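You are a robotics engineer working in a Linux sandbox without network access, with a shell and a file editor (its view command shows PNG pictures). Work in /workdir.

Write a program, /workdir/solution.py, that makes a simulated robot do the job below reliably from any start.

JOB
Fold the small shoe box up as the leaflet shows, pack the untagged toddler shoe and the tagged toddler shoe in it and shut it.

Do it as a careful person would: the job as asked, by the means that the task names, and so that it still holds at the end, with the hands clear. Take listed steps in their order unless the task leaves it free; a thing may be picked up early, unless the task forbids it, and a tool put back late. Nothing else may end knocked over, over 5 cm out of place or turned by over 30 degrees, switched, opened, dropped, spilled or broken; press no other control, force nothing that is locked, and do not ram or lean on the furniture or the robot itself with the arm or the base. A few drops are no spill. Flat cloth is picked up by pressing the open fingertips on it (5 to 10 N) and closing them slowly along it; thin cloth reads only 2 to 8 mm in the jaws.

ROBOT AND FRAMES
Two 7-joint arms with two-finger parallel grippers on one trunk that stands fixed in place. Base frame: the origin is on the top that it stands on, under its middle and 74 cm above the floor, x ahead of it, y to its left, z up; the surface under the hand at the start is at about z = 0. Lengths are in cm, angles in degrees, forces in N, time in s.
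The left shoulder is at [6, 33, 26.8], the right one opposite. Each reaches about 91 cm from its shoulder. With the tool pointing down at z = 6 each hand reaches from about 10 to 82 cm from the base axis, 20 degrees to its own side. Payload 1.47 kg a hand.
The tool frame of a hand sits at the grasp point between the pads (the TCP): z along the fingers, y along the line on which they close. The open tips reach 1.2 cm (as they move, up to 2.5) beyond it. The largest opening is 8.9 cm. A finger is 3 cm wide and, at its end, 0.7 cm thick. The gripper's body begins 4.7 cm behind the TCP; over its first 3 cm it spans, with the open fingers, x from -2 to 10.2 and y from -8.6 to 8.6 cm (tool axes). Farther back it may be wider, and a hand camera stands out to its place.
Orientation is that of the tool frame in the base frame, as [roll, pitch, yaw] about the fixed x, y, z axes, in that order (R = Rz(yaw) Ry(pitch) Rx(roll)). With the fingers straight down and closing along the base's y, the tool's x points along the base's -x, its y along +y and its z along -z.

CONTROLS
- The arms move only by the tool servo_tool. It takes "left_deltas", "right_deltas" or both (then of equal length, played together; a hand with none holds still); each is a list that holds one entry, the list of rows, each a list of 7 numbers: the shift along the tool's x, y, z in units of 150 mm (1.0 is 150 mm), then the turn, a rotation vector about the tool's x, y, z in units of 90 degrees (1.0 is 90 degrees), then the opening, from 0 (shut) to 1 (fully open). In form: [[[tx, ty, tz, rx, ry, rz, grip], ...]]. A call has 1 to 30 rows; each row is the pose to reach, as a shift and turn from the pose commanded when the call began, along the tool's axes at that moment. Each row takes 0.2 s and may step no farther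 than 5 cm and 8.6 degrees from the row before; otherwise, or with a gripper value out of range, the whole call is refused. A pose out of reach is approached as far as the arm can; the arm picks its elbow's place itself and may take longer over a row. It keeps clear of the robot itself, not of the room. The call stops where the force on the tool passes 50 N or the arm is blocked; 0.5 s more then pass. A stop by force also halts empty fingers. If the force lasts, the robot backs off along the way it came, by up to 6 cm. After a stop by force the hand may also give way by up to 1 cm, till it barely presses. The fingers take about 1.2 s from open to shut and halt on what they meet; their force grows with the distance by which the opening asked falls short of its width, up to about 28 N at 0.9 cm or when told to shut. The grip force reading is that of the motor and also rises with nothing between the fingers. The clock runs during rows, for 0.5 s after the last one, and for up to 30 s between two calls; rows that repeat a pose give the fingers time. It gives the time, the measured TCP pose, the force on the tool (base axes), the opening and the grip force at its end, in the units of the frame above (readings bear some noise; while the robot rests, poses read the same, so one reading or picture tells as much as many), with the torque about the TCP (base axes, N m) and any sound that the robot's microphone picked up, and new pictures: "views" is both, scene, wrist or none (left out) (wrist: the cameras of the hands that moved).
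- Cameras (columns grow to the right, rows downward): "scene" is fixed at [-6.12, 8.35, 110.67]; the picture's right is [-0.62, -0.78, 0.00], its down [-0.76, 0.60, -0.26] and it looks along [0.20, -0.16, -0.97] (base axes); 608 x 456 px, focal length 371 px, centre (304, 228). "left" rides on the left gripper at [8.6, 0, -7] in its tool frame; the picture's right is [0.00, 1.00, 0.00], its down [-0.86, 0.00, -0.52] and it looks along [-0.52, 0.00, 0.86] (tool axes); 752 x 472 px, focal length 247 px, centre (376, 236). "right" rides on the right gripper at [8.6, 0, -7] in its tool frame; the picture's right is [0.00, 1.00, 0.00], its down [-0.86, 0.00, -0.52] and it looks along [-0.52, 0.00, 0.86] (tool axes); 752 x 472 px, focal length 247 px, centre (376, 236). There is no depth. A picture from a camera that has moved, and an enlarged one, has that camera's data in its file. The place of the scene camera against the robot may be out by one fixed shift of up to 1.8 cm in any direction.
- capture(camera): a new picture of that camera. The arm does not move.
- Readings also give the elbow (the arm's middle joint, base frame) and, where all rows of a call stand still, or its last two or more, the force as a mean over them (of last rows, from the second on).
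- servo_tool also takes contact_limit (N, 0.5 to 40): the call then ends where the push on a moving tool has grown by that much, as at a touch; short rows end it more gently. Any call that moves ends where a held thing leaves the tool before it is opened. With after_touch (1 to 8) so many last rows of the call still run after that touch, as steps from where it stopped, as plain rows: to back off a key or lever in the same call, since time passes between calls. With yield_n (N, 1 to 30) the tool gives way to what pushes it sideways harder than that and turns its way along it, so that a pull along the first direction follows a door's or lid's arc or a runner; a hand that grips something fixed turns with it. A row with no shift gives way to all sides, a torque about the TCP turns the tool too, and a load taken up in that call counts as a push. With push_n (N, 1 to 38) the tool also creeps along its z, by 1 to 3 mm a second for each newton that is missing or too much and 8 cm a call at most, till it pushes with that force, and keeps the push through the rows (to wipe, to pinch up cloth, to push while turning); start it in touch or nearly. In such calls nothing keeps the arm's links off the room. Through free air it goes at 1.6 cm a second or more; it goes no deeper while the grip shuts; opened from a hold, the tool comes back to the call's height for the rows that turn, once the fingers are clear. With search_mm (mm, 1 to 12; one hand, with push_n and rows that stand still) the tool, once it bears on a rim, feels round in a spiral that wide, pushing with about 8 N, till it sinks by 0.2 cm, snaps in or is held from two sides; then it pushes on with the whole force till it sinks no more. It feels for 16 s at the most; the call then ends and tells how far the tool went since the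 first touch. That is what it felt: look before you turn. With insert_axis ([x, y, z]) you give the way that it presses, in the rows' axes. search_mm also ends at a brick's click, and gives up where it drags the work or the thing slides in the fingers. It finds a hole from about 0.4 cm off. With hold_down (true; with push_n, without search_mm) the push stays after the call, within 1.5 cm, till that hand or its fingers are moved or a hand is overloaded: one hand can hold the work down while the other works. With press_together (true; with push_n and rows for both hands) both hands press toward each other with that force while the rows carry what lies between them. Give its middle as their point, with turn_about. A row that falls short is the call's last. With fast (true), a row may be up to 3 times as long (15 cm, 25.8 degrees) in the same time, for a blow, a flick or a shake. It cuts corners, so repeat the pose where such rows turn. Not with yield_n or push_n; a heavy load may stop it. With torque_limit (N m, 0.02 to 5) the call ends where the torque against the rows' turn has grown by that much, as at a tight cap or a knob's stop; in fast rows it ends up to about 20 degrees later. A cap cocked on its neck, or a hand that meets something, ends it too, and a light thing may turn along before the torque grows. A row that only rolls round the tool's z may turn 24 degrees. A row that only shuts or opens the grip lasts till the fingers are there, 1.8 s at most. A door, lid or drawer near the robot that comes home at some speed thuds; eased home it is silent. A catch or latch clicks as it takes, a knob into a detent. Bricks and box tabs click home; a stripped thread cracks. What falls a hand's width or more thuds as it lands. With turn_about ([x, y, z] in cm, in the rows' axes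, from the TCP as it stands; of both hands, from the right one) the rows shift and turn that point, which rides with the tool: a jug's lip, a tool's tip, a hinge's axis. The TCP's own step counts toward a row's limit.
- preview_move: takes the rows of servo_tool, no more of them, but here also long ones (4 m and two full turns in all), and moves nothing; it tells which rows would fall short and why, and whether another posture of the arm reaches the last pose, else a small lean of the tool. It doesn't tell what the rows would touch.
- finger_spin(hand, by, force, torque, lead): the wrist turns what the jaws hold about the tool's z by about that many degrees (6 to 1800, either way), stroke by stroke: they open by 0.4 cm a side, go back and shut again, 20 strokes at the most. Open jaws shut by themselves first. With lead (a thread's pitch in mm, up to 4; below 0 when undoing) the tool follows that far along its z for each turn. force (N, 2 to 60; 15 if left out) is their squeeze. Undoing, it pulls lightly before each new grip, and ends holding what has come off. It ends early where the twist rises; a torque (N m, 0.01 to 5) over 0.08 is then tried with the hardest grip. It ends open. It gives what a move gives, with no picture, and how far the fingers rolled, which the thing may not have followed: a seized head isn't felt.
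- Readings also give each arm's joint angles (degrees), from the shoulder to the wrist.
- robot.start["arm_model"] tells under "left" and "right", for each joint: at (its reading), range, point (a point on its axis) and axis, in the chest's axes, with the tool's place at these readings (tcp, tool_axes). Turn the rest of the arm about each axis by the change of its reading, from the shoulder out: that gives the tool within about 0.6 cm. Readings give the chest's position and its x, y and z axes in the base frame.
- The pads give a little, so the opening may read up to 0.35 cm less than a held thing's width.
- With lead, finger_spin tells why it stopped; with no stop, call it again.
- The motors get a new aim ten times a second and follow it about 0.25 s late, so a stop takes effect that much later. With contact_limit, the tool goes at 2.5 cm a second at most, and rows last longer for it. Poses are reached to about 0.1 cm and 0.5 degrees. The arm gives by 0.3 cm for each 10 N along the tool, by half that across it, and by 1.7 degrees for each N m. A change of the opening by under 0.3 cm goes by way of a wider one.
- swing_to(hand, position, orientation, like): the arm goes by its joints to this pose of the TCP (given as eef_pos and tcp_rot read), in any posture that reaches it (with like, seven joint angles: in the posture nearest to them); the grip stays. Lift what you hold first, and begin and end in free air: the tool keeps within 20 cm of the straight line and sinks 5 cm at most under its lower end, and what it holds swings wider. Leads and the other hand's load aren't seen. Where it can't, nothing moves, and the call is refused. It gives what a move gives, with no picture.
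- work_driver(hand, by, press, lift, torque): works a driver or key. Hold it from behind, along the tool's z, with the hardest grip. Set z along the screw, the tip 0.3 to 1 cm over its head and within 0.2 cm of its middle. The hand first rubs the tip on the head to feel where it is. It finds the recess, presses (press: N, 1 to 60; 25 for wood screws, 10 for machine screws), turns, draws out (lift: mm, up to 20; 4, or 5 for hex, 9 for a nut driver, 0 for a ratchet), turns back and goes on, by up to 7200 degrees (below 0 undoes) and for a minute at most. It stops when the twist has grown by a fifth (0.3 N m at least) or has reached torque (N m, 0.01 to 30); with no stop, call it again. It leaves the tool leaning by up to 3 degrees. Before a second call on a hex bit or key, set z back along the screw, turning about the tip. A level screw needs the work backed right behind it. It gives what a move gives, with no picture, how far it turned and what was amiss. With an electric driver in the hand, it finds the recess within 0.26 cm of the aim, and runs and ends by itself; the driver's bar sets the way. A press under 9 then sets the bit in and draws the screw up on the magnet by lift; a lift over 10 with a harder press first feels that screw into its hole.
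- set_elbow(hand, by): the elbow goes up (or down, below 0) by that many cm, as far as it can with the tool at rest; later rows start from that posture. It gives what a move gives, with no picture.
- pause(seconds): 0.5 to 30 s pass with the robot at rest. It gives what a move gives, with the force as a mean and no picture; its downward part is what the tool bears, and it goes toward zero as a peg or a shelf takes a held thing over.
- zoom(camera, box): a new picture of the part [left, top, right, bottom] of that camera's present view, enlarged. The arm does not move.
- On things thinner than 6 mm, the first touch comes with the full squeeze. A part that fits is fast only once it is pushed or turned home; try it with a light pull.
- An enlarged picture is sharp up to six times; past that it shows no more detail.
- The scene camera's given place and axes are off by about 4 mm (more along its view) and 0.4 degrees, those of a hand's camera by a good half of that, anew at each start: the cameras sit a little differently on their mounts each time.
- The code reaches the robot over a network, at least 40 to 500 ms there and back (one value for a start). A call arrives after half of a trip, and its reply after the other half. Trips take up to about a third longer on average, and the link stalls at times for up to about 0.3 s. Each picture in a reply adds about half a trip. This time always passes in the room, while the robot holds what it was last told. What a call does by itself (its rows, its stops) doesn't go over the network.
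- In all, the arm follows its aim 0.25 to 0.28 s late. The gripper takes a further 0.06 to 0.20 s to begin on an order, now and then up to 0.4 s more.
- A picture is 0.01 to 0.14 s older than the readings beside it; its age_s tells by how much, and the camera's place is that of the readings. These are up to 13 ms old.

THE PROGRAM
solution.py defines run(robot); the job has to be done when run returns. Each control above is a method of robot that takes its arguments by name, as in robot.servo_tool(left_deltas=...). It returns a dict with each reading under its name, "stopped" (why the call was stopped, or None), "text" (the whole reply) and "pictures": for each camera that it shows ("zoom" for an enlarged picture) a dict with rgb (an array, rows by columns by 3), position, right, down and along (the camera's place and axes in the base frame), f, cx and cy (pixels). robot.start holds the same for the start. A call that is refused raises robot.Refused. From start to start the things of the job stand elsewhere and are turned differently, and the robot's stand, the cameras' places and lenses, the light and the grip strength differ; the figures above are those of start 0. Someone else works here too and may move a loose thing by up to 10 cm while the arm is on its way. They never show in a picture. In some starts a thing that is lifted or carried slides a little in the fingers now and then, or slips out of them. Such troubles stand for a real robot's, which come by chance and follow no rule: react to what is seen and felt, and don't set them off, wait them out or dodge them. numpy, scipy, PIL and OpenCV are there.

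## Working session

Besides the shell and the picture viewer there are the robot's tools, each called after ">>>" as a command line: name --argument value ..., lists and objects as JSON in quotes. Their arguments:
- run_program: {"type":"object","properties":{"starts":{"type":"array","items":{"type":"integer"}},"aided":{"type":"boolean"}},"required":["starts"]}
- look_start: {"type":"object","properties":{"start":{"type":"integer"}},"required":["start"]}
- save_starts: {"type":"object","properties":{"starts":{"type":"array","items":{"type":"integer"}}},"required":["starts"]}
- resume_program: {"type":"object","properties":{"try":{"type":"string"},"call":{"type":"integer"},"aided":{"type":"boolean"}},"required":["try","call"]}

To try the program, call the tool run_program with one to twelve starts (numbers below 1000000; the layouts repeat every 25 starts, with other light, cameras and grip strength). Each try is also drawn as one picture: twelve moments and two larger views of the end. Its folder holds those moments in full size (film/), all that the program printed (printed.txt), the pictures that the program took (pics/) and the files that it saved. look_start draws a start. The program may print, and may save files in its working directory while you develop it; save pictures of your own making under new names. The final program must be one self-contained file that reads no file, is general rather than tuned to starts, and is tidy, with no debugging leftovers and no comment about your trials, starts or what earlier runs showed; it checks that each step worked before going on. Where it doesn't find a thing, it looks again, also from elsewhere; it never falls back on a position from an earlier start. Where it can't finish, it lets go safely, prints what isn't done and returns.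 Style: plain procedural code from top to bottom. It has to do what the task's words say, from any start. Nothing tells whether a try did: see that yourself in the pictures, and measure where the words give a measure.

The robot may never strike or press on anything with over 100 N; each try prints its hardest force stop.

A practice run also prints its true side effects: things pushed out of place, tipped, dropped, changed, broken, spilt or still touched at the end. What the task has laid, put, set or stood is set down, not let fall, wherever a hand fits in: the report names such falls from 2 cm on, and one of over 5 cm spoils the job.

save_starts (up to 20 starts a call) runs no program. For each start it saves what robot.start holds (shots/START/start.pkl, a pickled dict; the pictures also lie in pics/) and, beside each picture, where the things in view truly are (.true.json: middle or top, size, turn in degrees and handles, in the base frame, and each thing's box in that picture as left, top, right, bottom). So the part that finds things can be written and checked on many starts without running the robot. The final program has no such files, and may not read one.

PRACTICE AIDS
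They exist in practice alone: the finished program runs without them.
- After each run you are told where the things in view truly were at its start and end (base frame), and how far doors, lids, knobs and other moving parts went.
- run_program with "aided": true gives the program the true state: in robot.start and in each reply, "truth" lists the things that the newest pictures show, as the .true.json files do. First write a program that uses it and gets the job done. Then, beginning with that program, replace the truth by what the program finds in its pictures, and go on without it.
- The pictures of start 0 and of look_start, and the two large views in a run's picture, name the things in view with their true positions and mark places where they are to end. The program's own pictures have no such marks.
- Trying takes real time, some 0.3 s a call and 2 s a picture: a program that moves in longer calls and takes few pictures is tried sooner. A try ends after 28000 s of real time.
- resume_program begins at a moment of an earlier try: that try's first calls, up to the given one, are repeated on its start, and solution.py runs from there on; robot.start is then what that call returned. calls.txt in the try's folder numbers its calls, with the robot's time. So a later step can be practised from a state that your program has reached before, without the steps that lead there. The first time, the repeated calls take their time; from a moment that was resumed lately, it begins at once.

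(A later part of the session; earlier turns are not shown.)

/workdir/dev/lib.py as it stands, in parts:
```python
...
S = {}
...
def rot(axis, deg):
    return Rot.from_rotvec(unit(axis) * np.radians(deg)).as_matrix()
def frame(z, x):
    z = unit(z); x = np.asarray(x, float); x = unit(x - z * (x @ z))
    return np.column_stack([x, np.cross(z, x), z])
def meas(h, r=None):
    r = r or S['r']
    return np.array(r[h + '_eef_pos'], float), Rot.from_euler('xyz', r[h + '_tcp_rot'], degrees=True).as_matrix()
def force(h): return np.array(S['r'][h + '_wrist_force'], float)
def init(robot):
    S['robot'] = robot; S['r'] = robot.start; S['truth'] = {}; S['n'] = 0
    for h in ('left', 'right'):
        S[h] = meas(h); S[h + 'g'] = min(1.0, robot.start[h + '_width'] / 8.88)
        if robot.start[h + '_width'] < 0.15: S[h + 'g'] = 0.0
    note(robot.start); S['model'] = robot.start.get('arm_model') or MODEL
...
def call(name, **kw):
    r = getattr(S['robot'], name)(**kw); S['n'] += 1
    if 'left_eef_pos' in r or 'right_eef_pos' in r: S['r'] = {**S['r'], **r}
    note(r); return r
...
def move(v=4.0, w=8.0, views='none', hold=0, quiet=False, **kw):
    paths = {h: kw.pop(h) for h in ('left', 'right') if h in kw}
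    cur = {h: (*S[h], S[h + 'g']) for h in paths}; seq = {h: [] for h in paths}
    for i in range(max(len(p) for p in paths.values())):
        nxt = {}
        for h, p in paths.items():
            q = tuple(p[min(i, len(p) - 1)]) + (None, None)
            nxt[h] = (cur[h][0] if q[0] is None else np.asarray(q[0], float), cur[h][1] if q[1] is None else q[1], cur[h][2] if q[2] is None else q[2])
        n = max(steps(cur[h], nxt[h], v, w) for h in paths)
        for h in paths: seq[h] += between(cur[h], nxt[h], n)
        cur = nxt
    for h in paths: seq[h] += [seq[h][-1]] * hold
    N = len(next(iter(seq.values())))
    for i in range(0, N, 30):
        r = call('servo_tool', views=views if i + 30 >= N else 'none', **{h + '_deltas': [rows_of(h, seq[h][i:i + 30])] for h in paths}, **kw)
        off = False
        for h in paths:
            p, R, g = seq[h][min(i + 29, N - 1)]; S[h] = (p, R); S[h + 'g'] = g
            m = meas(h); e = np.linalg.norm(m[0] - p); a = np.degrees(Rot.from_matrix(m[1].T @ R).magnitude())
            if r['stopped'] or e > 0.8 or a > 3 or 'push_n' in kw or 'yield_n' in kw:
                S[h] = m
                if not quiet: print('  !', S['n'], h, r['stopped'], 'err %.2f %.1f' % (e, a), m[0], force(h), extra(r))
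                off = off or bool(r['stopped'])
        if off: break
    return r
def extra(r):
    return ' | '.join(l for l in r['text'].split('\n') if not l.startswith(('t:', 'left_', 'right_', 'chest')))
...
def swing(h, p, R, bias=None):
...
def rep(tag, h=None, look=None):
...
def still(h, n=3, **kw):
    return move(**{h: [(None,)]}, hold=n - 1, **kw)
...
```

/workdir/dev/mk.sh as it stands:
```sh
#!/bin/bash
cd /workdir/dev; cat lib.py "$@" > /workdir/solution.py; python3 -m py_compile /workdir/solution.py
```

```bash
cd /workdir; cat > last.sh <<'EOF'
#!/bin/bash
d=$(ls -d /workdir/runs/*/ | sort | tail -${1:-1} | head -1); echo $d; cut -c1-${2:-260} $d/printed.txt
EOF
chmod +x last.sh; ./last.sh
```

```text
/workdir/runs/004_start0/
[28.9, -7.2, 6.2, 148.4, 1.2, 38.9, 32.4] [37.3, -18.8, 1.1, 155.4, 0.4, 43.4, 39.6]
  ! 6 left stopped in row 13 (left hand): the force on the tool changed by as much as was asked; the commanded pose now lies on the row's line, as far along as the tool got err 0.93 0.1 [36.07 11.94  2.43] [ 0.5  0.4 -0.7] left joints allow a turn about the to
  6  16.0 touch p[36.07 11.94  2.43] F[ 0.5  0.4 -0.7] w0.00
left joints allow a turn about the tool's z of: [250.0, -140.0] | stopped in row 13 (left hand): the force on the tool changed by as much as was asked; the commanded pose now lies on the row's line, as far along as the tool got
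  7  17.4 still p[36.06 11.95  2.44] F[ 0.5 -0.1 -0.4] w0.00
  8  18.6 down p[36.08 11.94  2.43] F[ 0.8 -0.1  1.8] w0.00
  9  19.9 down p[36.08 11.93  2.43] F[-1.7  1.   5.9] w0.00
 10  21.1 down p[36.08 11.93  2.43] F[-2.9  2.1  8.8] w0.00
  ! 11 left None err 0.29 0.1 [36.08 11.94  2.42] [-2.   1.1 10.3] left joints allow a turn about the tool's z of: [250.0, -140.0]
 11  22.7 push p[36.08 11.94  2.42] F[-2.   1.1 10.3] w0.00
 12  24.3 slide p[36.14 12.07  2.45] F[-2.6 -4.2  9.4] w0.00
 13  26.0 slide p[36.23 12.55  2.44] F[-0.2 -5.3  9.3] w0.00
 14  27.6 slide p[36.25 13.03  2.45] F[-1.5 -5.4  8.4] w0.00
  ! 17 right stopped in row 11 (right hand): the force on the tool changed by as much as was asked; the commanded pose now lies on the row's line, as far along as the tool got err 1.14 0.1 [ 31.34 -13.14   2.63] [-0.7  1.   0.2] right joints allow a turn about
 17  32.5 touch p[ 31.34 -13.14   2.63] F[-0.7  1.   0.2] w0.01
  ! 18 right None err 0.16 0.2 [ 31.45 -13.02   2.61] [-0.9 -2.7  9.7] right joints allow a turn about the tool's z of: [130.0, -210.0]
 18  34.1 push p[ 31.45 -13.02   2.61] F[-0.9 -2.7  9.7] w0.01
 20  36.1 slide p[ 31.49 -12.39   2.6 ] F[-0.4 -3.6 10. ] w0.01 box[17.6, -9.0, 0.1] -91.0 t0 
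 22  38.3 slide p[ 31.45 -11.69   2.62] F[-0.7 -2.9  9.3] w0.01 box[17.6, -8.4, 0.1] -91.0 t0 
 24  40.5 slide p[ 31.44 -10.96   2.61] F[-0.3 -3.3 10.3] w0.01 box[17.6, -7.7, 0.1] -91.0 t0 
 26  42.7 slide p[ 31.51 -11.27   2.6 ] F[-1.6  3.   9.6] w0.01 box[17.7, -8.0, 0.1] -91.0 t0 
 28  44.9 slide p[ 31.59 -11.99   2.62] F[-0.9  4.8  9.4] w0.01 box[17.7, -8.7, 0.1] -91.0 t0 
 30  47.1 slide p[ 31.58 -12.64   2.59] F[-0.7  4.5 10.3] w0.01 box[17.8, -9.2, 0.1] -92.0 t0 
 32  48.9 turn p[ 31.57 -12.81   2.61] F[0.8 2.4 9.9] w0.01 box[17.8, -9.3, 0.1] -92.0 t0 
 34  50.7 turn p[ 31.56 -12.84   2.61] F[0.1 1.3 9.7] w0.01 box[17.8, -9.3, 0.1] -92.0 t0 
```

```bash
cd /workdir/dev; python3 - <<'EOF'
s=open('lib.py').read()
s=s.replace("""                if not quiet: print('  !', S['n'], h, r['stopped'], 'err %.2f %.1f' % (e, a), m[0], force(h), extra(r))""",
"""                if not quiet and not ('contact_limit' in kw and 'changed by' in (r['stopped'] or '')) and (r['stopped'] or e > 0.8 or a > 3): print('  !', S['n'], h, (r['stopped'] or '')[:110], 'err %.2f %.1f' % (e, a), m[0], force(h), '' if r['stopped'] else extra(r)[:200])""")
s+='''
TIP = 2.43
def tcp(pt, R, off=(0, 0, TIP)): return np.asarray(pt, float) - R @ np.asarray(off, float)
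def lowest(R):
    return np.array([-1.5 * np.sign(round(R[2, 0], 3)), -0.7 * np.sign(round(R[2, 1], 3)), TIP])
'''
open('lib.py','w').write(s)
EOF
cat > e3.py <<'EOF'
def run(robot):
    init(robot)
    c=np.array([17.45,-9.62,0]); B=rot([0,0,1],-91.7)
    W=lambda u,v,z: c+B@[u,v,z]
    L=frame([0,0,-1],B@[0,1,0]); 
    Rr=frame(B@[-.5,0,-.866],B@[0,-1,0]); Rr=frame(B@[-.5,0,-.866],B@[0,1,0])
    move(left=[([40,12,20],None,0.0)],right=[(None,None,0.0)])
    swing('left',W(-15,19,10),L)
    swing('right',[30,-45,20],L); swing('right',W(5,13,12),L)
    move(right=[(tcp(W(4,13.5,1),Rr,lowest(Rr)),Rr)])
    move(right=[(tcp(W(4,13.5,-.5),Rr,lowest(Rr)),Rr)],v=.1,contact_limit=2); rep('touch','right')
    move(right=[(S['right'][0]-[0,0,.6],)],hold=2); rep('press','right')
    off=np.array([0,0.7*np.sign((L.T@B@[1,0,0])[1]),TIP])
    T=lambda u,z:(tcp(W(u,19,z),L,off),L)
    move(left=[T(-14,1)]); move(left=[T(-14,-.5)],v=.1,contact_limit=1.5); rep('touch','left')
    z0=S['left'][0][2]-TIP+0.02
    move(left=[T(-12,z0)],v=.1,contact_limit=3); rep('edge','left','left')
    u0=(B.T@(S['left'][0]+L@off-c))[0]; print('u0',u0,z0)
    Lp=-7.25-u0-0.2
    for th in (0,4,8,14,20,30,40,50):
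        move(left=[T(-7.25-Lp*np.cos(np.radians(th)),z0+Lp*np.sin(np.radians(th)))],v=.25); rep('th%d'%th,'left','left')
    for u in (-10,-8.5,-7.4):
        move(left=[T(u,4.0)],v=.5,hold=3); rep('u%.1f'%u,'left','left')
    move(left=[T(-11.5,4.0)],v=1); rep('back','left','left')
    call('pause',seconds=10); rep('wait','left','left')
EOF
./mk.sh e3.py
```

```text
(no output)
```

>>> run_program --starts '[0]' --aided true

```text
start 0: the program ran to its end; ended at 56 s after 37 calls; force stops 0; side effects: baby box lid is still touched; picture: runs/005_start0/film.png
truly, at the start (base frame, cm): small shoe box middle [17.5, -9.6, 0.1], turned -92.0 degrees; untagged toddler shoe middle [7.9, 19.0, 2.6], turned 142.0 degrees; small shoe box inside top [17.9, -9.7, 0.2], turned -92.0 degrees; tagged toddler shoe middle [21.3, -38.2, 2.6], turned 142.0 degrees; small shoe box tuck flap middle [43.6, -10.4, 0.1], turned to -0.0 degrees (shut 90.0, open 0.0); small shoe box left lid wing middle [35.5, -0.5, 0.1], turned to 0.0 degrees (shut 90.0, open 0.0); small shoe box lid middle [35.2, -10.1, 0.1], turned to -0.0 degrees (shut 90.0, open 0.0); small shoe box left back ear middle [26.5, 0.5, 0.1], turned to 0.0 degrees (shut 90.0, open 0.0); small shoe box back wall middle [26.4, -9.9, 0.1], turned to -0.0 degrees (shut 90.0, open 0.0); small shoe box right lid wing middle [35.0, -19.8, 0.1], turned to 0.0 degrees (shut 90.0, open 0.0); heel light middle [15.5, -94.0, 0.9], turned -95.0 degrees; packed blue carton middle [54.7, 31.5, 11.0], turned -92.0 degrees; cell lid middle [22.5, -94.0, 0.5], turned -90.0 degrees; shank middle [5.5, -99.0, 0.5], turned -98.0 degrees; small shoe box right back ear middle [25.9, -20.3, 0.1], turned to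 0.0 degrees (shut 90.0, open 0.0); small shoe box left outer wall middle [17.8, 1.6, 0.1], turned to -0.0 degrees (shut 90.0, open 0.0)
truly, at the end (base frame, cm): small shoe box middle [17.5, -9.6, 0.1], turned -92.0 degrees; untagged toddler shoe middle [7.9, 19.0, 2.6], turned 142.0 degrees; small shoe box inside top [17.9, -9.7, 0.2], turned -92.0 degrees; tagged toddler shoe middle [21.3, -38.2, 2.6], turned 142.0 degrees; small shoe box lid middle [35.2, -10.1, 0.1], turned to 0.0 degrees (shut 90.0, open 0.0); small shoe box left lid wing middle [35.6, -0.5, 0.1], turned to 0.0 degrees (shut 90.0, open 0.0); small shoe box back wall middle [26.4, -9.9, 0.1], turned to -0.0 degrees (shut 90.0, open 0.0); small shoe box right lid wing middle [35.0, -19.8, 0.1], turned to 0.4 degrees (shut 90.0, open 0.0); small shoe box right back ear middle [26.0, -20.2, 0.1], turned to 0.2 degrees (shut 90.0, open 0.0); small shoe box left back ear middle [26.5, 0.5, 0.1], turned to 0.0 degrees (shut 90.0, open 0.0); small shoe box tuck flap middle [43.6, -10.3, 0.1], turned to 0.0 degrees (shut 90.0, open 0.0); small shoe box right outer wall middle [17.2, -20.9, 0.1], turned to 0.0 degrees (shut 90.0, open 0.0); small shoe box right wall top middle [17.1, -24.4, 0.1], turned to -0.0 degrees (shut 90.0, open 0.0); small shoe box right inner wall middle [17.0, -27.7, 0.1], turned to -0.0 degrees (shut 90.0, open 0.0); small shoe box left outer wall middle [17.8, 1.7, 0.1], turned to -0.0 degrees (shut 90.0, open 0.0); small shoe box left wall top middle [17.9, 5.1, 0.1], turned to 0.0 degrees (shut 90.0, open 0.0)
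truly, parts that move: small shoe box tuck flap turns from 90 (shut) to 0 (open) degrees: -0 at the start, -0 to -0 on the way, 0 at the end; small shoe box left lid wing turns from 90 (shut) to 0 (open) degrees: 0 at the start, -0.1 to 0.1 on the way, 0 at the end; small shoe box lid turns from 90 (shut) to 0 (open) degrees: -0 at the start, -0 to 0.1 on the way, 0 at the end; small shoe box left back ear turns from 90 (shut) to 0 (open) degrees: 0 at the start, 0 to 0 on the way, 0 at the end; small shoe box back wall turns from 90 (shut) to 0 (open) degrees: -0 at the start, -0.1 to -0 on the way, -0 at the end; small shoe box right lid wing turns from 90 (shut) to 0 (open) degrees: 0 at the start, 0 to 0.5 on the way, 0.4 at the end; small shoe box right back ear turns from 90 (shut) to 0 (open) degrees: 0 at the start, 0 to 0.2 on the way, 0.2 at the end; small shoe box left outer wall turns from 90 (shut) to 0 (open) degrees: -0 at the start, -0 to -0 on the way, -0 at the end
  6  16.3 touch p[ 30.92 -14.6    2.52] F[-0.1 -0.8  0.8] w0.02
  7  17.5 press p[ 30.94 -14.59   2.34] F[-4.8 -2.5 19.3] w0.02
  9  21.8 touch p[36.98  4.51  2.44] F[-0.7  0.3 -0.1] w0.00
 11  25.7 edge p[36.8   3.06  2.61] F[ 1.6 -0.8  2.2] w0.00 box[17.5, -9.6, 0.1] -92.0 t0 
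u0 -12.548460849360684 0.029999999999999787
 13  26.9 th0 p[36.8   3.07  2.54] F[-0.8  3.   8.3] w0.00 box[17.5, -9.6, 0.1] -92.0 t0 
 15  28.1 th4 p[36.81  3.03  2.6 ] F[0.6 2.3 2.7] w0.00 box[17.5, -9.6, 0.1] -92.0 t0 
 17  29.3 th8 p[36.81  2.88  2.95] F[-0.4  0.2  0.4] w0.00 box[17.5, -9.6, 0.1] -92.0 t0 
 19  30.7 th14 p[36.83  2.74  3.48] F[ 0.4  0.2 -0.3] w0.00 box[17.5, -9.6, 0.1] -92.0 t0 
 21  32.1 th20 p[36.79  2.59  4.03] F[-0.6 -0.3 -0.7] w0.00 box[17.5, -9.6, 0.1] -92.0 t0 
 23  33.7 th30 p[36.74  2.18  4.88] F[ 0.4 -0.4  0.5] w0.00 box[17.5, -9.6, 0.1] -92.0 t0 
 25  35.2 th40 p[36.75  1.69  5.56] F[-0.5  0.  -0.8] w0.00 box[17.5, -9.6, 0.1] -92.0 t0 
 27  37.0 th50 p[36.7   1.11  6.11] F[ 0.2 -0.4  0. ] w0.00 box[17.5, -9.6, 0.1] -92.0 t0 
 29  38.8 u-10.0 p[36.7   0.6   6.14] F[ 0.7 -0.7  0.7] w0.00 box[17.5, -9.6, 0.1] -92.0 t0 
 31  40.8 u-8.5 p[36.63 -0.87  6.27] F[ 0.2  0.9 -0.1] w0.00 box[17.5, -9.6, 0.1] -92.0 t0 
 33  42.8 u-7.4 p[36.7  -1.98  6.24] F[ 0.6  0.2 -0.3] w0.00 box[17.5, -9.6, 0.1] -92.0 t0 
 35  44.6 back p[36.84  2.05  6.26] F[ 0.9  0.2 -0.1] w0.00 box[17.5, -9.6, 0.1] -92.0 t0 
 37  55.4 wait p[36.83  2.05  6.24] F[-0.7 -0.1 -0.5] w0.00 box[17.5, -9.6, 0.1] -92.0 t0
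```

```bash
cd /workdir; ls runs/005_start0/pics | head -30
```

```text
000_left.json
000_left.png
000_right.json
000_right.png
000_scene.json
000_scene.png
015_left.json
015_left.png
017_left.json
017_left.png
019_left.json
019_left.png
021_left.json
021_left.png
023_left.json
023_left.png
026_left.json
026_left.png
028_left.json
028_left.png
030_left.json
030_left.png
033_left.json
033_left.png
035_left.json
035_left.png
037_left.json
037_left.png
040_left.json
040_left.png
```

View /workdir/runs/005_start0/film.png

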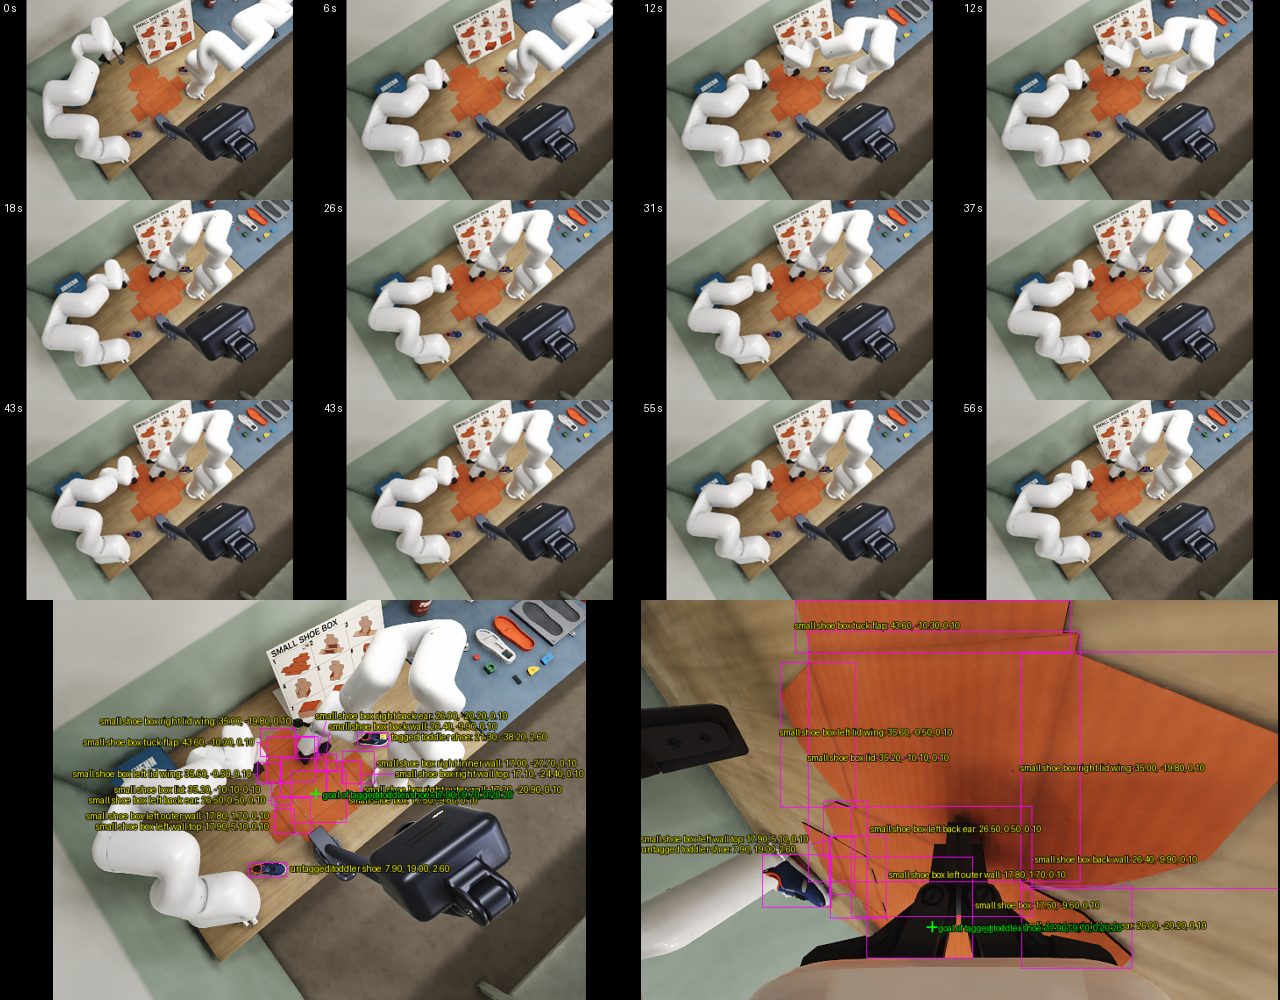

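```bash
cd /workdir/dev; cat >> lib.py <<'EOF'
def mforce(h): return np.array(S['r'].get(h + '_mean force', S['r'][h + '_wrist_force']))
EOF
cat > e4.py <<'EOF'
def run(robot):
    init(robot)
    c=np.array([17.45,-9.62,0]); B=rot([0,0,1],-91.7)
    W=lambda u,v,z: c+B@[u,v,z]
    for name,L,g,off in (('outer',frame([0,0,-1],B@[0,1,0]),0,[0,.7,TIP]),('side',frame([0,0,-1],B@[1,0,0]),0,[1.5,0,TIP]),('pad',frame([0,0,-1],B@[0,1,0]),0.3,[0,-1.33,TIP-.08])):
        off=np.array(off); off[1]*=np.sign((L.T@B@[1,0,0])[1]) if name!='side' else 1
        if name=='pad': L=rot(B@[0,1,0],-8)@L
        T=lambda u,z:(tcp(W(u,19,z),L,off),L,g)
        move(left=[T(-13.6,3),T(-13.6,.8)],hold=2); move(left=[T(-13.6,-.6)],v=.1,contact_limit=1.5)
        here=lambda:B.T@(meas('left')[0]+meas('left')[1]@off-c)
        z0=here()[2]; print(name,'z0',z0)
        call('zoom',camera='right',box=[0,150,220,330])
        for u in np.arange(-13.2,-12.1,.12):
            move(left=[T(u,z0-.12)],hold=2); print('%.2f'%u,here(),B.T@mforce('left'))
        call('zoom',camera='left',box=[316,230,436,320])
        for z in (.1,.2,.4,.8):
            move(left=[T(u+z*.1,z0+z)],v=.1,hold=2); print('up',z,here(),B.T@mforce('left'))
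        rep('end',None,'left')
        move(left=[T(-14,2)])
EOF
./mk.sh e4.py
```

```text
(no output)
```

>>> resume_program --try "005_start0" --call 7 --aided true

```text
start 0: the program ran to its end; ended at 96 s after 60 calls; force stops 0; side effects: baby box lid is still touched; picture: runs/006_start0/film.png
truly, at the start (base frame, cm): small shoe box middle [17.5, -9.6, 0.1], turned -92.0 degrees; untagged toddler shoe middle [7.9, 19.0, 2.6], turned 142.0 degrees; small shoe box inside top [17.9, -9.7, 0.2], turned -92.0 degrees; tagged toddler shoe middle [21.3, -38.2, 2.6], turned 142.0 degrees; small shoe box tuck flap middle [43.6, -10.4, 0.1], turned to -0.0 degrees (shut 90.0, open 0.0); small shoe box left lid wing middle [35.5, -0.5, 0.1], turned to 0.0 degrees (shut 90.0, open 0.0); small shoe box lid middle [35.2, -10.1, 0.1], turned to -0.0 degrees (shut 90.0, open 0.0); small shoe box left back ear middle [26.5, 0.5, 0.1], turned to 0.0 degrees (shut 90.0, open 0.0); small shoe box back wall middle [26.4, -9.9, 0.1], turned to -0.0 degrees (shut 90.0, open 0.0); small shoe box right lid wing middle [35.0, -19.8, 0.1], turned to 0.0 degrees (shut 90.0, open 0.0); heel light middle [15.5, -94.0, 0.9], turned -95.0 degrees; packed blue carton middle [54.7, 31.5, 11.0], turned -92.0 degrees; cell lid middle [22.5, -94.0, 0.5], turned -90.0 degrees; shank middle [5.5, -99.0, 0.5], turned -98.0 degrees; small shoe box right back ear middle [25.9, -20.3, 0.1], turned to 0.0 degrees (shut 90.0, open 0.0); small shoe box left outer wall middle [17.8, 1.6, 0.1], turned to -0.0 degrees (shut 90.0, open 0.0)
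truly, at the end (base frame, cm): small shoe box middle [17.4, -10.1, 0.1], turned -92.0 degrees; untagged toddler shoe middle [7.9, 19.0, 2.6], turned 142.0 degrees; small shoe box inside top [17.8, -10.1, 0.2], turned -92.0 degrees; tagged toddler shoe middle [21.3, -38.2, 2.6], turned 142.0 degrees; small shoe box left lid wing middle [35.5, -1.1, 0.1], turned to 0.0 degrees (shut 90.0, open 0.0); small shoe box lid middle [35.1, -10.7, 0.1], turned to 0.0 degrees (shut 90.0, open 0.0); small shoe box back wall middle [26.3, -10.4, 0.1], turned to -0.0 degrees (shut 90.0, open 0.0); small shoe box right lid wing middle [34.8, -20.4, 0.1], turned to 0.3 degrees (shut 90.0, open 0.0); small shoe box right back ear middle [25.7, -20.8, 0.1], turned to 0.2 degrees (shut 90.0, open 0.0); small shoe box left back ear middle [26.5, -0.1, 0.1], turned to 0.0 degrees (shut 90.0, open 0.0); small shoe box tuck flap middle [43.5, -11.0, 0.1], turned to 0.0 degrees (shut 90.0, open 0.0); small shoe box right outer wall middle [17.0, -21.4, 0.1], turned to 0.0 degrees (shut 90.0, open 0.0); small shoe box right wall top middle [16.8, -24.8, 0.1], turned to -0.0 degrees (shut 90.0, open 0.0); small shoe box left wall top middle [17.9, 4.6, 0.1], turned to -0.0 degrees (shut 90.0, open 0.0); small shoe box left outer wall middle [17.8, 1.2, 0.1], turned to 0.0 degrees (shut 90.0, open 0.0); small shoe box left inner wall middle [18.0, 8.0, 0.1], turned to -0.0 degrees (shut 90.0, open 0.0)
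truly, parts that move: small shoe box tuck flap turns from 90 (shut) to 0 (open) degrees: -0 at the start, -0 to -0 on the way, 0 at the end; small shoe box left lid wing turns from 90 (shut) to 0 (open) degrees: 0 at the start, -0.1 to 8.3 on the way, 0 at the end; small shoe box lid turns from 90 (shut) to 0 (open) degrees: -0 at the start, -0 to 0.1 on the way, 0 at the end; small shoe box left back ear turns from 90 (shut) to 0 (open) degrees: 0 at the start, 0 to 0 on the way, 0 at the end; small shoe box back wall turns from 90 (shut) to 0 (open) degrees: -0 at the start, -0.1 to -0 on the way, -0 at the end; small shoe box right lid wing turns from 90 (shut) to 0 (open) degrees: 0 at the start, 0 to 0.4 on the way, 0.3 at the end; small shoe box right back ear turns from 90 (shut) to 0 (open) degrees: 0 at the start, 0 to 0.2 on the way, 0.2 at the end; small shoe box left outer wall turns from 90 (shut) to 0 (open) degrees: -0 at the start, -0 to -0 on the way, 0 at the end
outer z0 0.01001480439156932
-13.20 [-13.2   19.11   0.01] [-1.07 -0.08  2.53]
-13.08 [-13.09  19.06   0.01] [-1.56  0.35  2.68]
-12.96 [-12.99  19.07   0.01] [-1.7  -0.6   3.41]
-12.84 [-12.9   19.11   0.02] [-1.55 -0.83  3.48]
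-12.72 [-12.72  19.15   0.02] [-2.38 -0.06  3.14]
-12.60 [-12.63  19.19   0.1 ] [-2.96 -0.89  5.63]
-12.48 [-12.53  19.18   0.14] [-3.11  0.34  5.49]
-12.36 [-12.43  19.2    0.13] [-4.28 -0.23  7.09]
-12.24 [-12.28  19.18   0.19] [-4.05  0.83  6.91]
-12.12 [-12.2   19.18   0.18] [-3.64  0.79  6.38]
up 0.1 [-12.07  19.04   0.2 ] [0.7  0.91 2.61]
up 0.2 [-12.11  19.01   0.2 ] [-0.29  0.34  1.05]
up 0.4 [-12.1   19.03   0.43] [ 0.19 -0.09 -0.19]
up 0.8 [-12.09  19.06   0.85] [-0.26 -0.08 -0.26]
 19  41.2 end box[17.5, -9.6, 0.1] -92.0 t0 
side z0 0.014782528346896306
-13.20 [-13.2   19.14   0.02] [-1.73 -0.87  4.34]
-13.08 [-13.15  19.13   0.02] [-1.93 -0.13  2.52]
-12.96 [-12.99  19.05   0.02] [-1.65  0.28  2.48]
-12.84 [-12.94  19.04   0.02] [-1.31  0.22  2.68]
-12.72 [-12.87  19.07   0.02] [-2.3  -0.07  3.11]
-12.60 [-12.86  19.07   0.02] [-2.63  0.16  3.12]
-12.48 [-12.81  19.07  -0.01] [-4.38 -0.04  3.6 ]
-12.36 [-12.74  19.1    0.02] [-5.46  0.99  3.74]
-12.24 [-12.57  19.14   0.  ] [-4.55  1.    1.63]
-12.12 [-12.49  19.13   0.  ] [-5.09  0.73  3.66]
up 0.1 [-12.35  19.05   0.05] [-2.99  0.98 -0.55]
up 0.2 [-12.35  19.11   0.18] [-2.76  0.6  -0.28]
up 0.4 [-12.33  19.     0.39] [-3.27  1.09  0.29]
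up 0.8 [-12.27  18.98   0.81] [-2.76  0.78 -0.16]
 39  68.3 end box[17.4, -10.1, 0.1] -92.0 t0 llw=8
pad z0 0.22608022655172588
-13.20 [-13.21  18.9    0.23] [-1.49  0.08  2.77]
-13.08 [-13.08  18.9    0.24] [-1.92  0.05  3.22]
-12.96 [-12.96  18.83   0.26] [-1.39  0.72  3.  ]
-12.84 [-12.86  18.87   0.23] [-2.26 -0.71  3.89]
-12.72 [-12.77  18.86   0.25] [-2.2  -0.29  4.1 ]
-12.60 [-12.6   18.86   0.23] [-1.88  0.24  3.67]
-12.48 [-12.53  18.86   0.25] [-1.95 -0.39  3.55]
-12.36 [-12.3   18.88   0.23] [-2.07 -0.67  3.46]
-12.24 [-12.23  18.92   0.29] [-2.6  -0.23  4.24]
-12.12 [-12.1   18.98   0.31] [-3.35 -0.16  5.27]
up 0.1 [-12.01  18.96   0.35] [-0.95  0.4   1.81]
up 0.2 [-12.06  18.86   0.36] [0.4  0.01 0.68]
up 0.4 [-12.07  18.94   0.59] [ 0.06 -0.28  0.12]
up 0.8 [-12.01  18.99   1.03] [0.01 0.09 0.06]
 59  94.5 end box[17.4, -10.1, 0.1] -92.0 t0
```

```bash
cd /workdir/dev; cat > e5.py <<'EOF'
def run(robot):
    init(robot)
    c=np.array([17.45,-9.62,0]); B=rot([0,0,1],-91.7)
    W=lambda u,v,z: c+B@[u,v,z]
    L=frame([0,0,-1],B@[-1,0,0]); off=np.array([-1.5,0,TIP])
    T=lambda u,z:(tcp(W(u,19,z),L,off),L,0)
    here=lambda:B.T@(meas('left')[0]+meas('left')[1]@off-c)
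    print(force('right'))
    move(left=[(W(-15,19,10),frame([0,0,-1],B@[-1,0.3,0])),T(-13.6,3),T(-13.6,.8)],hold=2); print(force('right'),S['r']['left_joint angles'])
    still('right',4,push_n=20,hold_down=True); print(force('right'))
    move(left=[T(-13.6,-.6)],v=.1,contact_limit=1.5)
    z0=here()[2]
    move(left=[T(-13.1,z0-.06),T(-12.4,z0-.06)],v=.15,hold=2); print(here(),B.T@mforce('left'),force('right'))
    Lp=12.45-7.25
    def st(tag):
        s='%s %s F%s'%(tag,here(),B.T@mforce('left'),); rep(s,None,'left')
    for th in (5,12,20,30,40,50):
        move(left=[T(-7.25-Lp*np.cos(np.radians(th)),z0+Lp*np.sin(np.radians(th)))],v=.25,hold=3); st('th%d'%th)
    for u in (-9.5,-8.5,-7.4):
        move(left=[T(u,4.0)],v=.5,hold=3); st('u%.1f'%u)
    move(left=[T(-11.5,4.0)],v=1,hold=3); st('back')
    call('pause',seconds=10); st('wait')
    for th in (110,130,150):
        move(left=[T(-7.4,4),T(-7.25-4*np.cos(np.radians(th)),4*np.sin(np.radians(th))+.15)],v=.5,hold=3); st('th%d'%th)
        move(left=[T(-7.4,4),T(-10.5,4.0)],v=1,hold=3); st('back')
    call('pause',seconds=20); st('wait')
EOF
./mk.sh e5.py
```

```text
(no output)
```

>>> resume_program --try "005_start0" --call 7 --aided true

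```text
start 0: the program ran to its end; ended at 101 s after 40 calls; force stops 1, the hardest at 53 N; side effects: baby box lid is still touched; baby box left dust is still touched; picture: runs/007_start0/film.png
truly, at the start (base frame, cm): small shoe box middle [17.5, -9.6, 0.1], turned -92.0 degrees; untagged toddler shoe middle [7.9, 19.0, 2.6], turned 142.0 degrees; small shoe box inside top [17.9, -9.7, 0.2], turned -92.0 degrees; tagged toddler shoe middle [21.3, -38.2, 2.6], turned 142.0 degrees; small shoe box tuck flap middle [43.6, -10.4, 0.1], turned to -0.0 degrees (shut 90.0, open 0.0); small shoe box left lid wing middle [35.5, -0.5, 0.1], turned to 0.0 degrees (shut 90.0, open 0.0); small shoe box lid middle [35.2, -10.1, 0.1], turned to -0.0 degrees (shut 90.0, open 0.0); small shoe box left back ear middle [26.5, 0.5, 0.1], turned to 0.0 degrees (shut 90.0, open 0.0); small shoe box back wall middle [26.4, -9.9, 0.1], turned to -0.0 degrees (shut 90.0, open 0.0); small shoe box right lid wing middle [35.0, -19.8, 0.1], turned to 0.0 degrees (shut 90.0, open 0.0); heel light middle [15.5, -94.0, 0.9], turned -95.0 degrees; packed blue carton middle [54.7, 31.5, 11.0], turned -92.0 degrees; cell lid middle [22.5, -94.0, 0.5], turned -90.0 degrees; shank middle [5.5, -99.0, 0.5], turned -98.0 degrees; small shoe box right back ear middle [25.9, -20.3, 0.1], turned to 0.0 degrees (shut 90.0, open 0.0); small shoe box left outer wall middle [17.8, 1.6, 0.1], turned to -0.0 degrees (shut 90.0, open 0.0)
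truly, at the end (base frame, cm): small shoe box middle [17.6, -9.5, 0.1], turned -92.0 degrees; untagged toddler shoe middle [7.9, 19.0, 2.6], turned 142.0 degrees; small shoe box inside top [18.0, -9.5, 0.2], turned -92.0 degrees; tagged toddler shoe middle [21.3, -38.2, 2.6], turned 142.0 degrees; small shoe box left lid wing middle [35.7, -1.2, 1.8], turned to 45.4 degrees (shut 90.0, open 0.0); small shoe box lid middle [35.3, -10.1, 0.1], turned to 0.1 degrees (shut 90.0, open 0.0); small shoe box back wall middle [26.5, -9.8, 0.1], turned to -0.1 degrees (shut 90.0, open 0.0); small shoe box right lid wing middle [35.1, -19.8, 0.1], turned to 0.5 degrees (shut 90.0, open 0.0); small shoe box right back ear middle [26.0, -20.2, 0.1], turned to 0.2 degrees (shut 90.0, open 0.0); small shoe box left back ear middle [26.7, 0.5, 0.1], turned to 0.6 degrees (shut 90.0, open 0.0); small shoe box tuck flap middle [43.7, -10.4, 0.1], turned to 0.5 degrees (shut 90.0, open 0.0); small shoe box right outer wall middle [17.2, -20.8, 0.1], turned to 0.0 degrees (shut 90.0, open 0.0); small shoe box right wall top middle [17.1, -24.3, 0.1], turned to -0.0 degrees (shut 90.0, open 0.0); small shoe box right inner wall middle [17.0, -27.6, 0.1], turned to -0.0 degrees (shut 90.0, open 0.0); small shoe box left outer wall middle [18.0, 1.8, 0.1], turned to 0.0 degrees (shut 90.0, open 0.0); small shoe box left wall top middle [18.1, 5.2, 0.1], turned to -0.0 degrees (shut 90.0, open 0.0)
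truly, parts that move: small shoe box tuck flap turns from 90 (shut) to 0 (open) degrees: -0 at the start, -0 to 0.5 on the way, 0.5 at the end; small shoe box left lid wing turns from 90 (shut) to 0 (open) degrees: 0 at the start, 0 to 114.4 on the way, 45.4 at the end; small shoe box lid turns from 90 (shut) to 0 (open) degrees: -0 at the start, -0 to 0.1 on the way, 0.1 at the end; small shoe box left back ear turns from 90 (shut) to 0 (open) degrees: 0 at the start, 0 to 0.6 on the way, 0.6 at the end; small shoe box back wall turns from 90 (shut) to 0 (open) degrees: -0 at the start, -0.1 to -0 on the way, -0.1 at the end; small shoe box right lid wing turns from 90 (shut) to 0 (open) degrees: 0 at the start, 0 to 0.5 on the way, 0.5 at the end; small shoe box right back ear turns from 90 (shut) to 0 (open) degrees: 0 at the start, 0 to 0.2 on the way, 0.2 at the end; small shoe box left outer wall turns from 90 (shut) to 0 (open) degrees: -0 at the start, -0 to 0.1 on the way, 0 at the end
[-3.8 -2.5 15.5]
[-2.7 -1.9 17.2] [30.6, 12.3, 11.2, 139.9, -4.7, 28.3, 134.1]
[-5.1 -3.6 21.5]
[-12.87  19.02   0.02] [-7.86 -1.08  5.33] [-5.1 -3.2 19.9]
  6  30.1 th5 [-12.86  19.06   0.3 ] F[-5.81  0.8   0.04] box[17.5, -9.6, 0.1] -92.0 t0 llw=3
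  8  32.1 th12 [-12.8   19.06   0.91] F[-5.21  0.89  0.01] box[17.5, -9.6, 0.1] -92.0 t0 llw=9
 10  34.1 th20 [-12.61  19.07   1.71] F[-6.16  1.02  0.63] box[17.5, -9.6, 0.1] -92.0 t0 llw=18
 12  36.4 th30 [-12.27  19.08   2.53] F[-8.48  0.03  2.96] box[17.5, -9.6, 0.1] -92.0 t0 llw=27
 14  38.7 th40 [-11.56  19.06   3.47] F[-7.24  0.38  4.95] box[17.5, -9.6, 0.1] -92.0 t0 llw=41
 16  40.9 th50 [-10.83  19.06   4.18] F[-6.84 -0.33  7.13] box[17.5, -9.6, 0.1] -92.0 t0 llw=51
 18  42.8 u-9.5 [-9.58 18.97  3.97] F[-0.79  0.15  0.17] box[17.5, -9.6, 0.1] -92.0 t0 llw=67
 20  44.9 u-8.5 [-8.61 18.93  4.  ] F[-0.86 -0.29  0.09] box[17.5, -9.6, 0.1] -92.0 t0 llw=77
 22  46.9 u-7.4 [-7.5  18.95  4.02] F[-0.49  0.39 -0.11] box[17.5, -9.6, 0.1] -92.0 t0 llw=89
 24  49.3 back [-11.52  18.97   4.09] F[ 0.13 -0.24 -0.19] box[17.5, -9.6, 0.1] -92.0 t0 llw=45
 26  60.0 wait [-11.52  18.97   4.08] F[0.01 0.   0.01] box[17.5, -9.6, 0.1] -92.0 t0 llw=45
  ! 27 left  err 1.52 1.8 [36.7  -3.67  7.59] [-4.1 -7.  17. ] left joints allow a turn about the tool's z of: [350.0, -40.0]
 28  64.1 th110 [-4.96 19.08  5.2 ] F[ 6.61 -4.57 17.05] box[17.6, -9.5, 0.1] -92.0 t0 llw=114
  ! 29 left stopped in row 5 (left hand): the force on the tool passed its limit at 53 N (the readings are from after the  err 3.13 0.8 [36.69 -1.02  7.77] [-0.1  0.4 -1.2] 
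 30  65.9 back [-7.65 18.97  5.35] F[ 6.61 -4.57 17.05] box[17.6, -9.5, 0.1] -92.0 t0 llw=60
 32  69.1 th130 [-4.62 19.2   3.42] F[ 0.3  -0.01  0.18] box[17.6, -9.5, 0.1] -92.0 t0 llw=51
 34  71.9 back [-10.38  19.12   4.22] F[ 0.09 -0.09  0.09] box[17.6, -9.5, 0.1] -92.0 t0 llw=46
 36  76.6 th150 [-3.68 19.15  2.41] F[ 0.09  0.06 -0.22] box[17.6, -9.5, 0.1] -92.0 t0 llw=46
 38  79.8 back [-10.36  19.18   4.19] F[0.17 0.18 0.24] box[17.6, -9.5, 0.1] -92.0 t0 llw=46
 40 100.5 wait [-10.36  19.18   4.18] F[-0.17  0.02  0.33] box[17.6, -9.5, 0.1] -92.0 t0 llw=45
```

```bash
cd /workdir/dev; cat > e6.py <<'EOF'
def run(robot):
    init(robot)
    c=np.array([17.45,-9.62,0]); B=rot([0,0,1],-91.7)
    W=lambda u,v,z: c+B@[u,v,z]
    L=frame([0,0,-1],B@[-1,0,0]); off=np.array([-1.5,0,TIP])
    T=lambda u,z:(tcp(W(u,19,z),L,off),L,0)
    here=lambda:B.T@(meas('left')[0]+meas('left')[1]@off-c)
    Rr=frame(B@[-.34,0,-.94],B@[1,0,0])
    move(left=[([40,12,20],None,0.0)],right=[(None,None,0.0)])
    swing('left',W(-15,19,10),L)
    swing('right',[25,-50,20],Rr); swing('right',W(10,16,12),Rr)
    move(right=[(tcp(W(10,17.5,.6),Rr,lowest(Rr)),Rr)])
    move(right=[(tcp(W(10,17.5,-.5),Rr,lowest(Rr)),Rr)],v=.1,contact_limit=2)
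    still('right',4,push_n=20,hold_down=True); print(force('right'))
    move(left=[T(-13.6,3),T(-13.6,.5)],hold=1)
    move(left=[T(-13.6,-.6)],v=.1,contact_limit=1.5)
    z0=here()[2]
    move(left=[T(-13.1,z0-.06),T(-12.5,z0-.06)],v=.15,hold=1)
    Lp=12.5-7.25
    def st(tag):
        s='%s %s F%s'%(tag,here()[[0,2]],(B.T@mforce('left'))[[0,2]]); rep(s,None,'left')
    P=lambda r,th:T(-7.25-r*np.cos(np.radians(th)),.1+r*np.sin(np.radians(th)))
    move(left=[P(Lp+.15*min(th,40)/40,th) for th in range(5,41,5)]+[P(5.0,45)],v=.25,hold=3); st('th45')
    for th in (65,90,120,150,172):
        move(left=[P(4.5,a) for a in range(45,th,10)]+[P(4.5,th)],v=.6,hold=6); st('th%d'%th)
        move(left=[P(4.5,a) for a in range(th,49,-10)]+[T(-13.3,3.4)],v=1.2,hold=3); st('back')
        if th in (90,150): call('pause',seconds=20); st('wait')
        move(left=[T(-13.3,.3),P(4.5,8),P(4.5,25),P(4.5,40)],v=1)
EOF
./mk.sh e6.py
```

```text
(no output)
```

>>> run_program --starts '[0]' --aided true

```text
start 0: the program ran to its end; ended at 128 s after 42 calls; force stops 0; side effects: baby box right dust is still touched; picture: runs/008_start0/film.png
truly, at the start (base frame, cm): small shoe box middle [17.5, -9.6, 0.1], turned -92.0 degrees; untagged toddler shoe middle [7.9, 19.0, 2.6], turned 142.0 degrees; small shoe box inside top [17.9, -9.7, 0.2], turned -92.0 degrees; tagged toddler shoe middle [21.3, -38.2, 2.6], turned 142.0 degrees; small shoe box tuck flap middle [43.6, -10.4, 0.1], turned to -0.0 degrees (shut 90.0, open 0.0); small shoe box left lid wing middle [35.5, -0.5, 0.1], turned to 0.0 degrees (shut 90.0, open 0.0); small shoe box lid middle [35.2, -10.1, 0.1], turned to -0.0 degrees (shut 90.0, open 0.0); small shoe box left back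 ear middle [26.5, 0.5, 0.1], turned to 0.0 degrees (shut 90.0, open 0.0); small shoe box back wall middle [26.4, -9.9, 0.1], turned to -0.0 degrees (shut 90.0, open 0.0); small shoe box right lid wing middle [35.0, -19.8, 0.1], turned to 0.0 degrees (shut 90.0, open 0.0); heel light middle [15.5, -94.0, 0.9], turned -95.0 degrees; packed blue carton middle [54.7, 31.5, 11.0], turned -92.0 degrees; cell lid middle [22.5, -94.0, 0.5], turned -90.0 degrees; shank middle [5.5, -99.0, 0.5], turned -98.0 degrees; small shoe box right back ear middle [25.9, -20.3, 0.1], turned to 0.0 degrees (shut 90.0, open 0.0); small shoe box left outer wall middle [17.8, 1.6, 0.1], turned to -0.0 degrees (shut 90.0, open 0.0)
truly, at the end (base frame, cm): small shoe box middle [17.7, -9.6, 0.1], turned -91.0 degrees; untagged toddler shoe middle [7.9, 19.0, 2.6], turned 142.0 degrees; small shoe box inside top [18.1, -9.6, 0.2], turned -91.0 degrees; tagged toddler shoe middle [21.3, -38.2, 2.6], turned 142.0 degrees; small shoe box right lid wing middle [35.3, -19.6, 0.1], turned to -0.0 degrees (shut 90.0, open 0.0); small shoe box left lid wing middle [35.6, -3.0, 2.5], turned to 97.6 degrees (shut 90.0, open 0.0); small shoe box right back ear middle [26.2, -20.1, 0.1], turned to 1.0 degrees (shut 90.0, open 0.0); small shoe box lid middle [35.3, -9.9, 0.1], turned to 0.1 degrees (shut 90.0, open 0.0); small shoe box left back ear middle [26.6, 0.6, 0.1], turned to 0.1 degrees (shut 90.0, open 0.0); small shoe box back wall middle [26.6, -9.8, 0.1], turned to -0.1 degrees (shut 90.0, open 0.0); small shoe box tuck flap middle [43.8, -10.1, 0.1], turned to 0.1 degrees (shut 90.0, open 0.0); small shoe box right outer wall middle [17.4, -20.9, 0.1], turned to 0.4 degrees (shut 90.0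, open 0.0); small shoe box right wall top middle [17.4, -24.3, 0.2], turned to -0.0 degrees (shut 90.0, open 0.0); small shoe box left outer wall middle [17.9, 1.7, 0.1], turned to -0.0 degrees (shut 90.0, open 0.0); small shoe box right inner wall middle [17.3, -27.7, 0.2], turned to -0.0 degrees (shut 90.0, open 0.0); small shoe box left wall top middle [18.0, 5.2, 0.1], turned to -0.0 degrees (shut 90.0, open 0.0)
truly, parts that move: small shoe box tuck flap turns from 90 (shut) to 0 (open) degrees: -0 at the start, -0 to 0.1 on the way, 0.1 at the end; small shoe box left lid wing turns from 90 (shut) to 0 (open) degrees: 0 at the start, 0 to 172 on the way, 97.6 at the end; small shoe box lid turns from 90 (shut) to 0 (open) degrees: -0 at the start, -0 to 0.1 on the way, 0.1 at the end; small shoe box left back ear turns from 90 (shut) to 0 (open) degrees: 0 at the start, 0 to 0.1 on the way, 0.1 at the end; small shoe box back wall turns from 90 (shut) to 0 (open) degrees: -0 at the start, -0.1 to -0 on the way, -0.1 at the end; small shoe box right lid wing turns from 90 (shut) to 0 (open) degrees: 0 at the start, 0 to 0.7 on the way, -0 at the end; small shoe box right back ear turns from 90 (shut) to 0 (open) degrees: 0 at the start, 0 to 1 on the way, 1 at the end; small shoe box left outer wall turns from 90 (shut) to 0 (open) degrees: -0 at the start, -0.1 to -0 on the way, -0 at the end
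[-5.1 -6.3 18.3]
 12  28.5 th45 [-10.81   3.59] F[-4.23  3.29] box[17.6, -9.6, 0.1] -91.0 t0 llw=53
 14  31.5 th65 [-9.16  4.22] F[-0.57 -0.06] box[17.6, -9.6, 0.2] -91.0 t1 llw=72 rbe=1
 16  33.9 back [-13.36   3.39] F[-0.25  0.03] box[17.6, -9.6, 0.1] -91.0 t0 llw=36 rbe=1
 19  40.5 th90 [-7.29  4.63] F[-0.81  0.  ] box[17.6, -9.6, 0.2] -91.0 t1 llw=92 rbe=1
 21  43.5 back [-13.31   3.35] F[-0.11 -0.13] box[17.6, -9.6, 0.1] -91.0 t0 llw=48 rbe=1
 23  64.3 wait [-13.31   3.35] F[0.   0.01] box[17.6, -9.6, 0.1] -91.0 t0 llw=48 rbe=1
 26  72.2 th120 [-5.01  3.93] F[-0.42  0.17] box[17.6, -9.6, 0.1] -91.0 t0 llw=124 rbe=1
 28  75.8 back [-13.28   3.37] F[-0.   -0.27] box[17.6, -9.6, 0.1] -91.0 t0 llw=66 rbe=1
 31  84.8 th150 [-3.48  2.36] F[0.06 0.52] box[17.6, -9.6, 0.1] -91.0 t0 llw=152 rbe=1
 33  89.0 back [-13.31   3.45] F[0.   0.11] box[17.6, -9.6, 0.1] -91.0 t0 llw=83 rbe=1
 35 109.8 wait [-13.31   3.45] F[-0.   -0.04] box[17.6, -9.6, 0.1] -91.0 t0 llw=83 rbe=1
 39 120.3 th172 [-2.88  0.82] F[-0.54  2.31] box[17.7, -9.6, 0.1] -91.0 t0 llw=172 rbe=1
 41 124.9 back [-13.32   3.38] F[-0.12  0.05] box[17.7, -9.6, 0.1] -91.0 t0 llw=98 rbe=1
```

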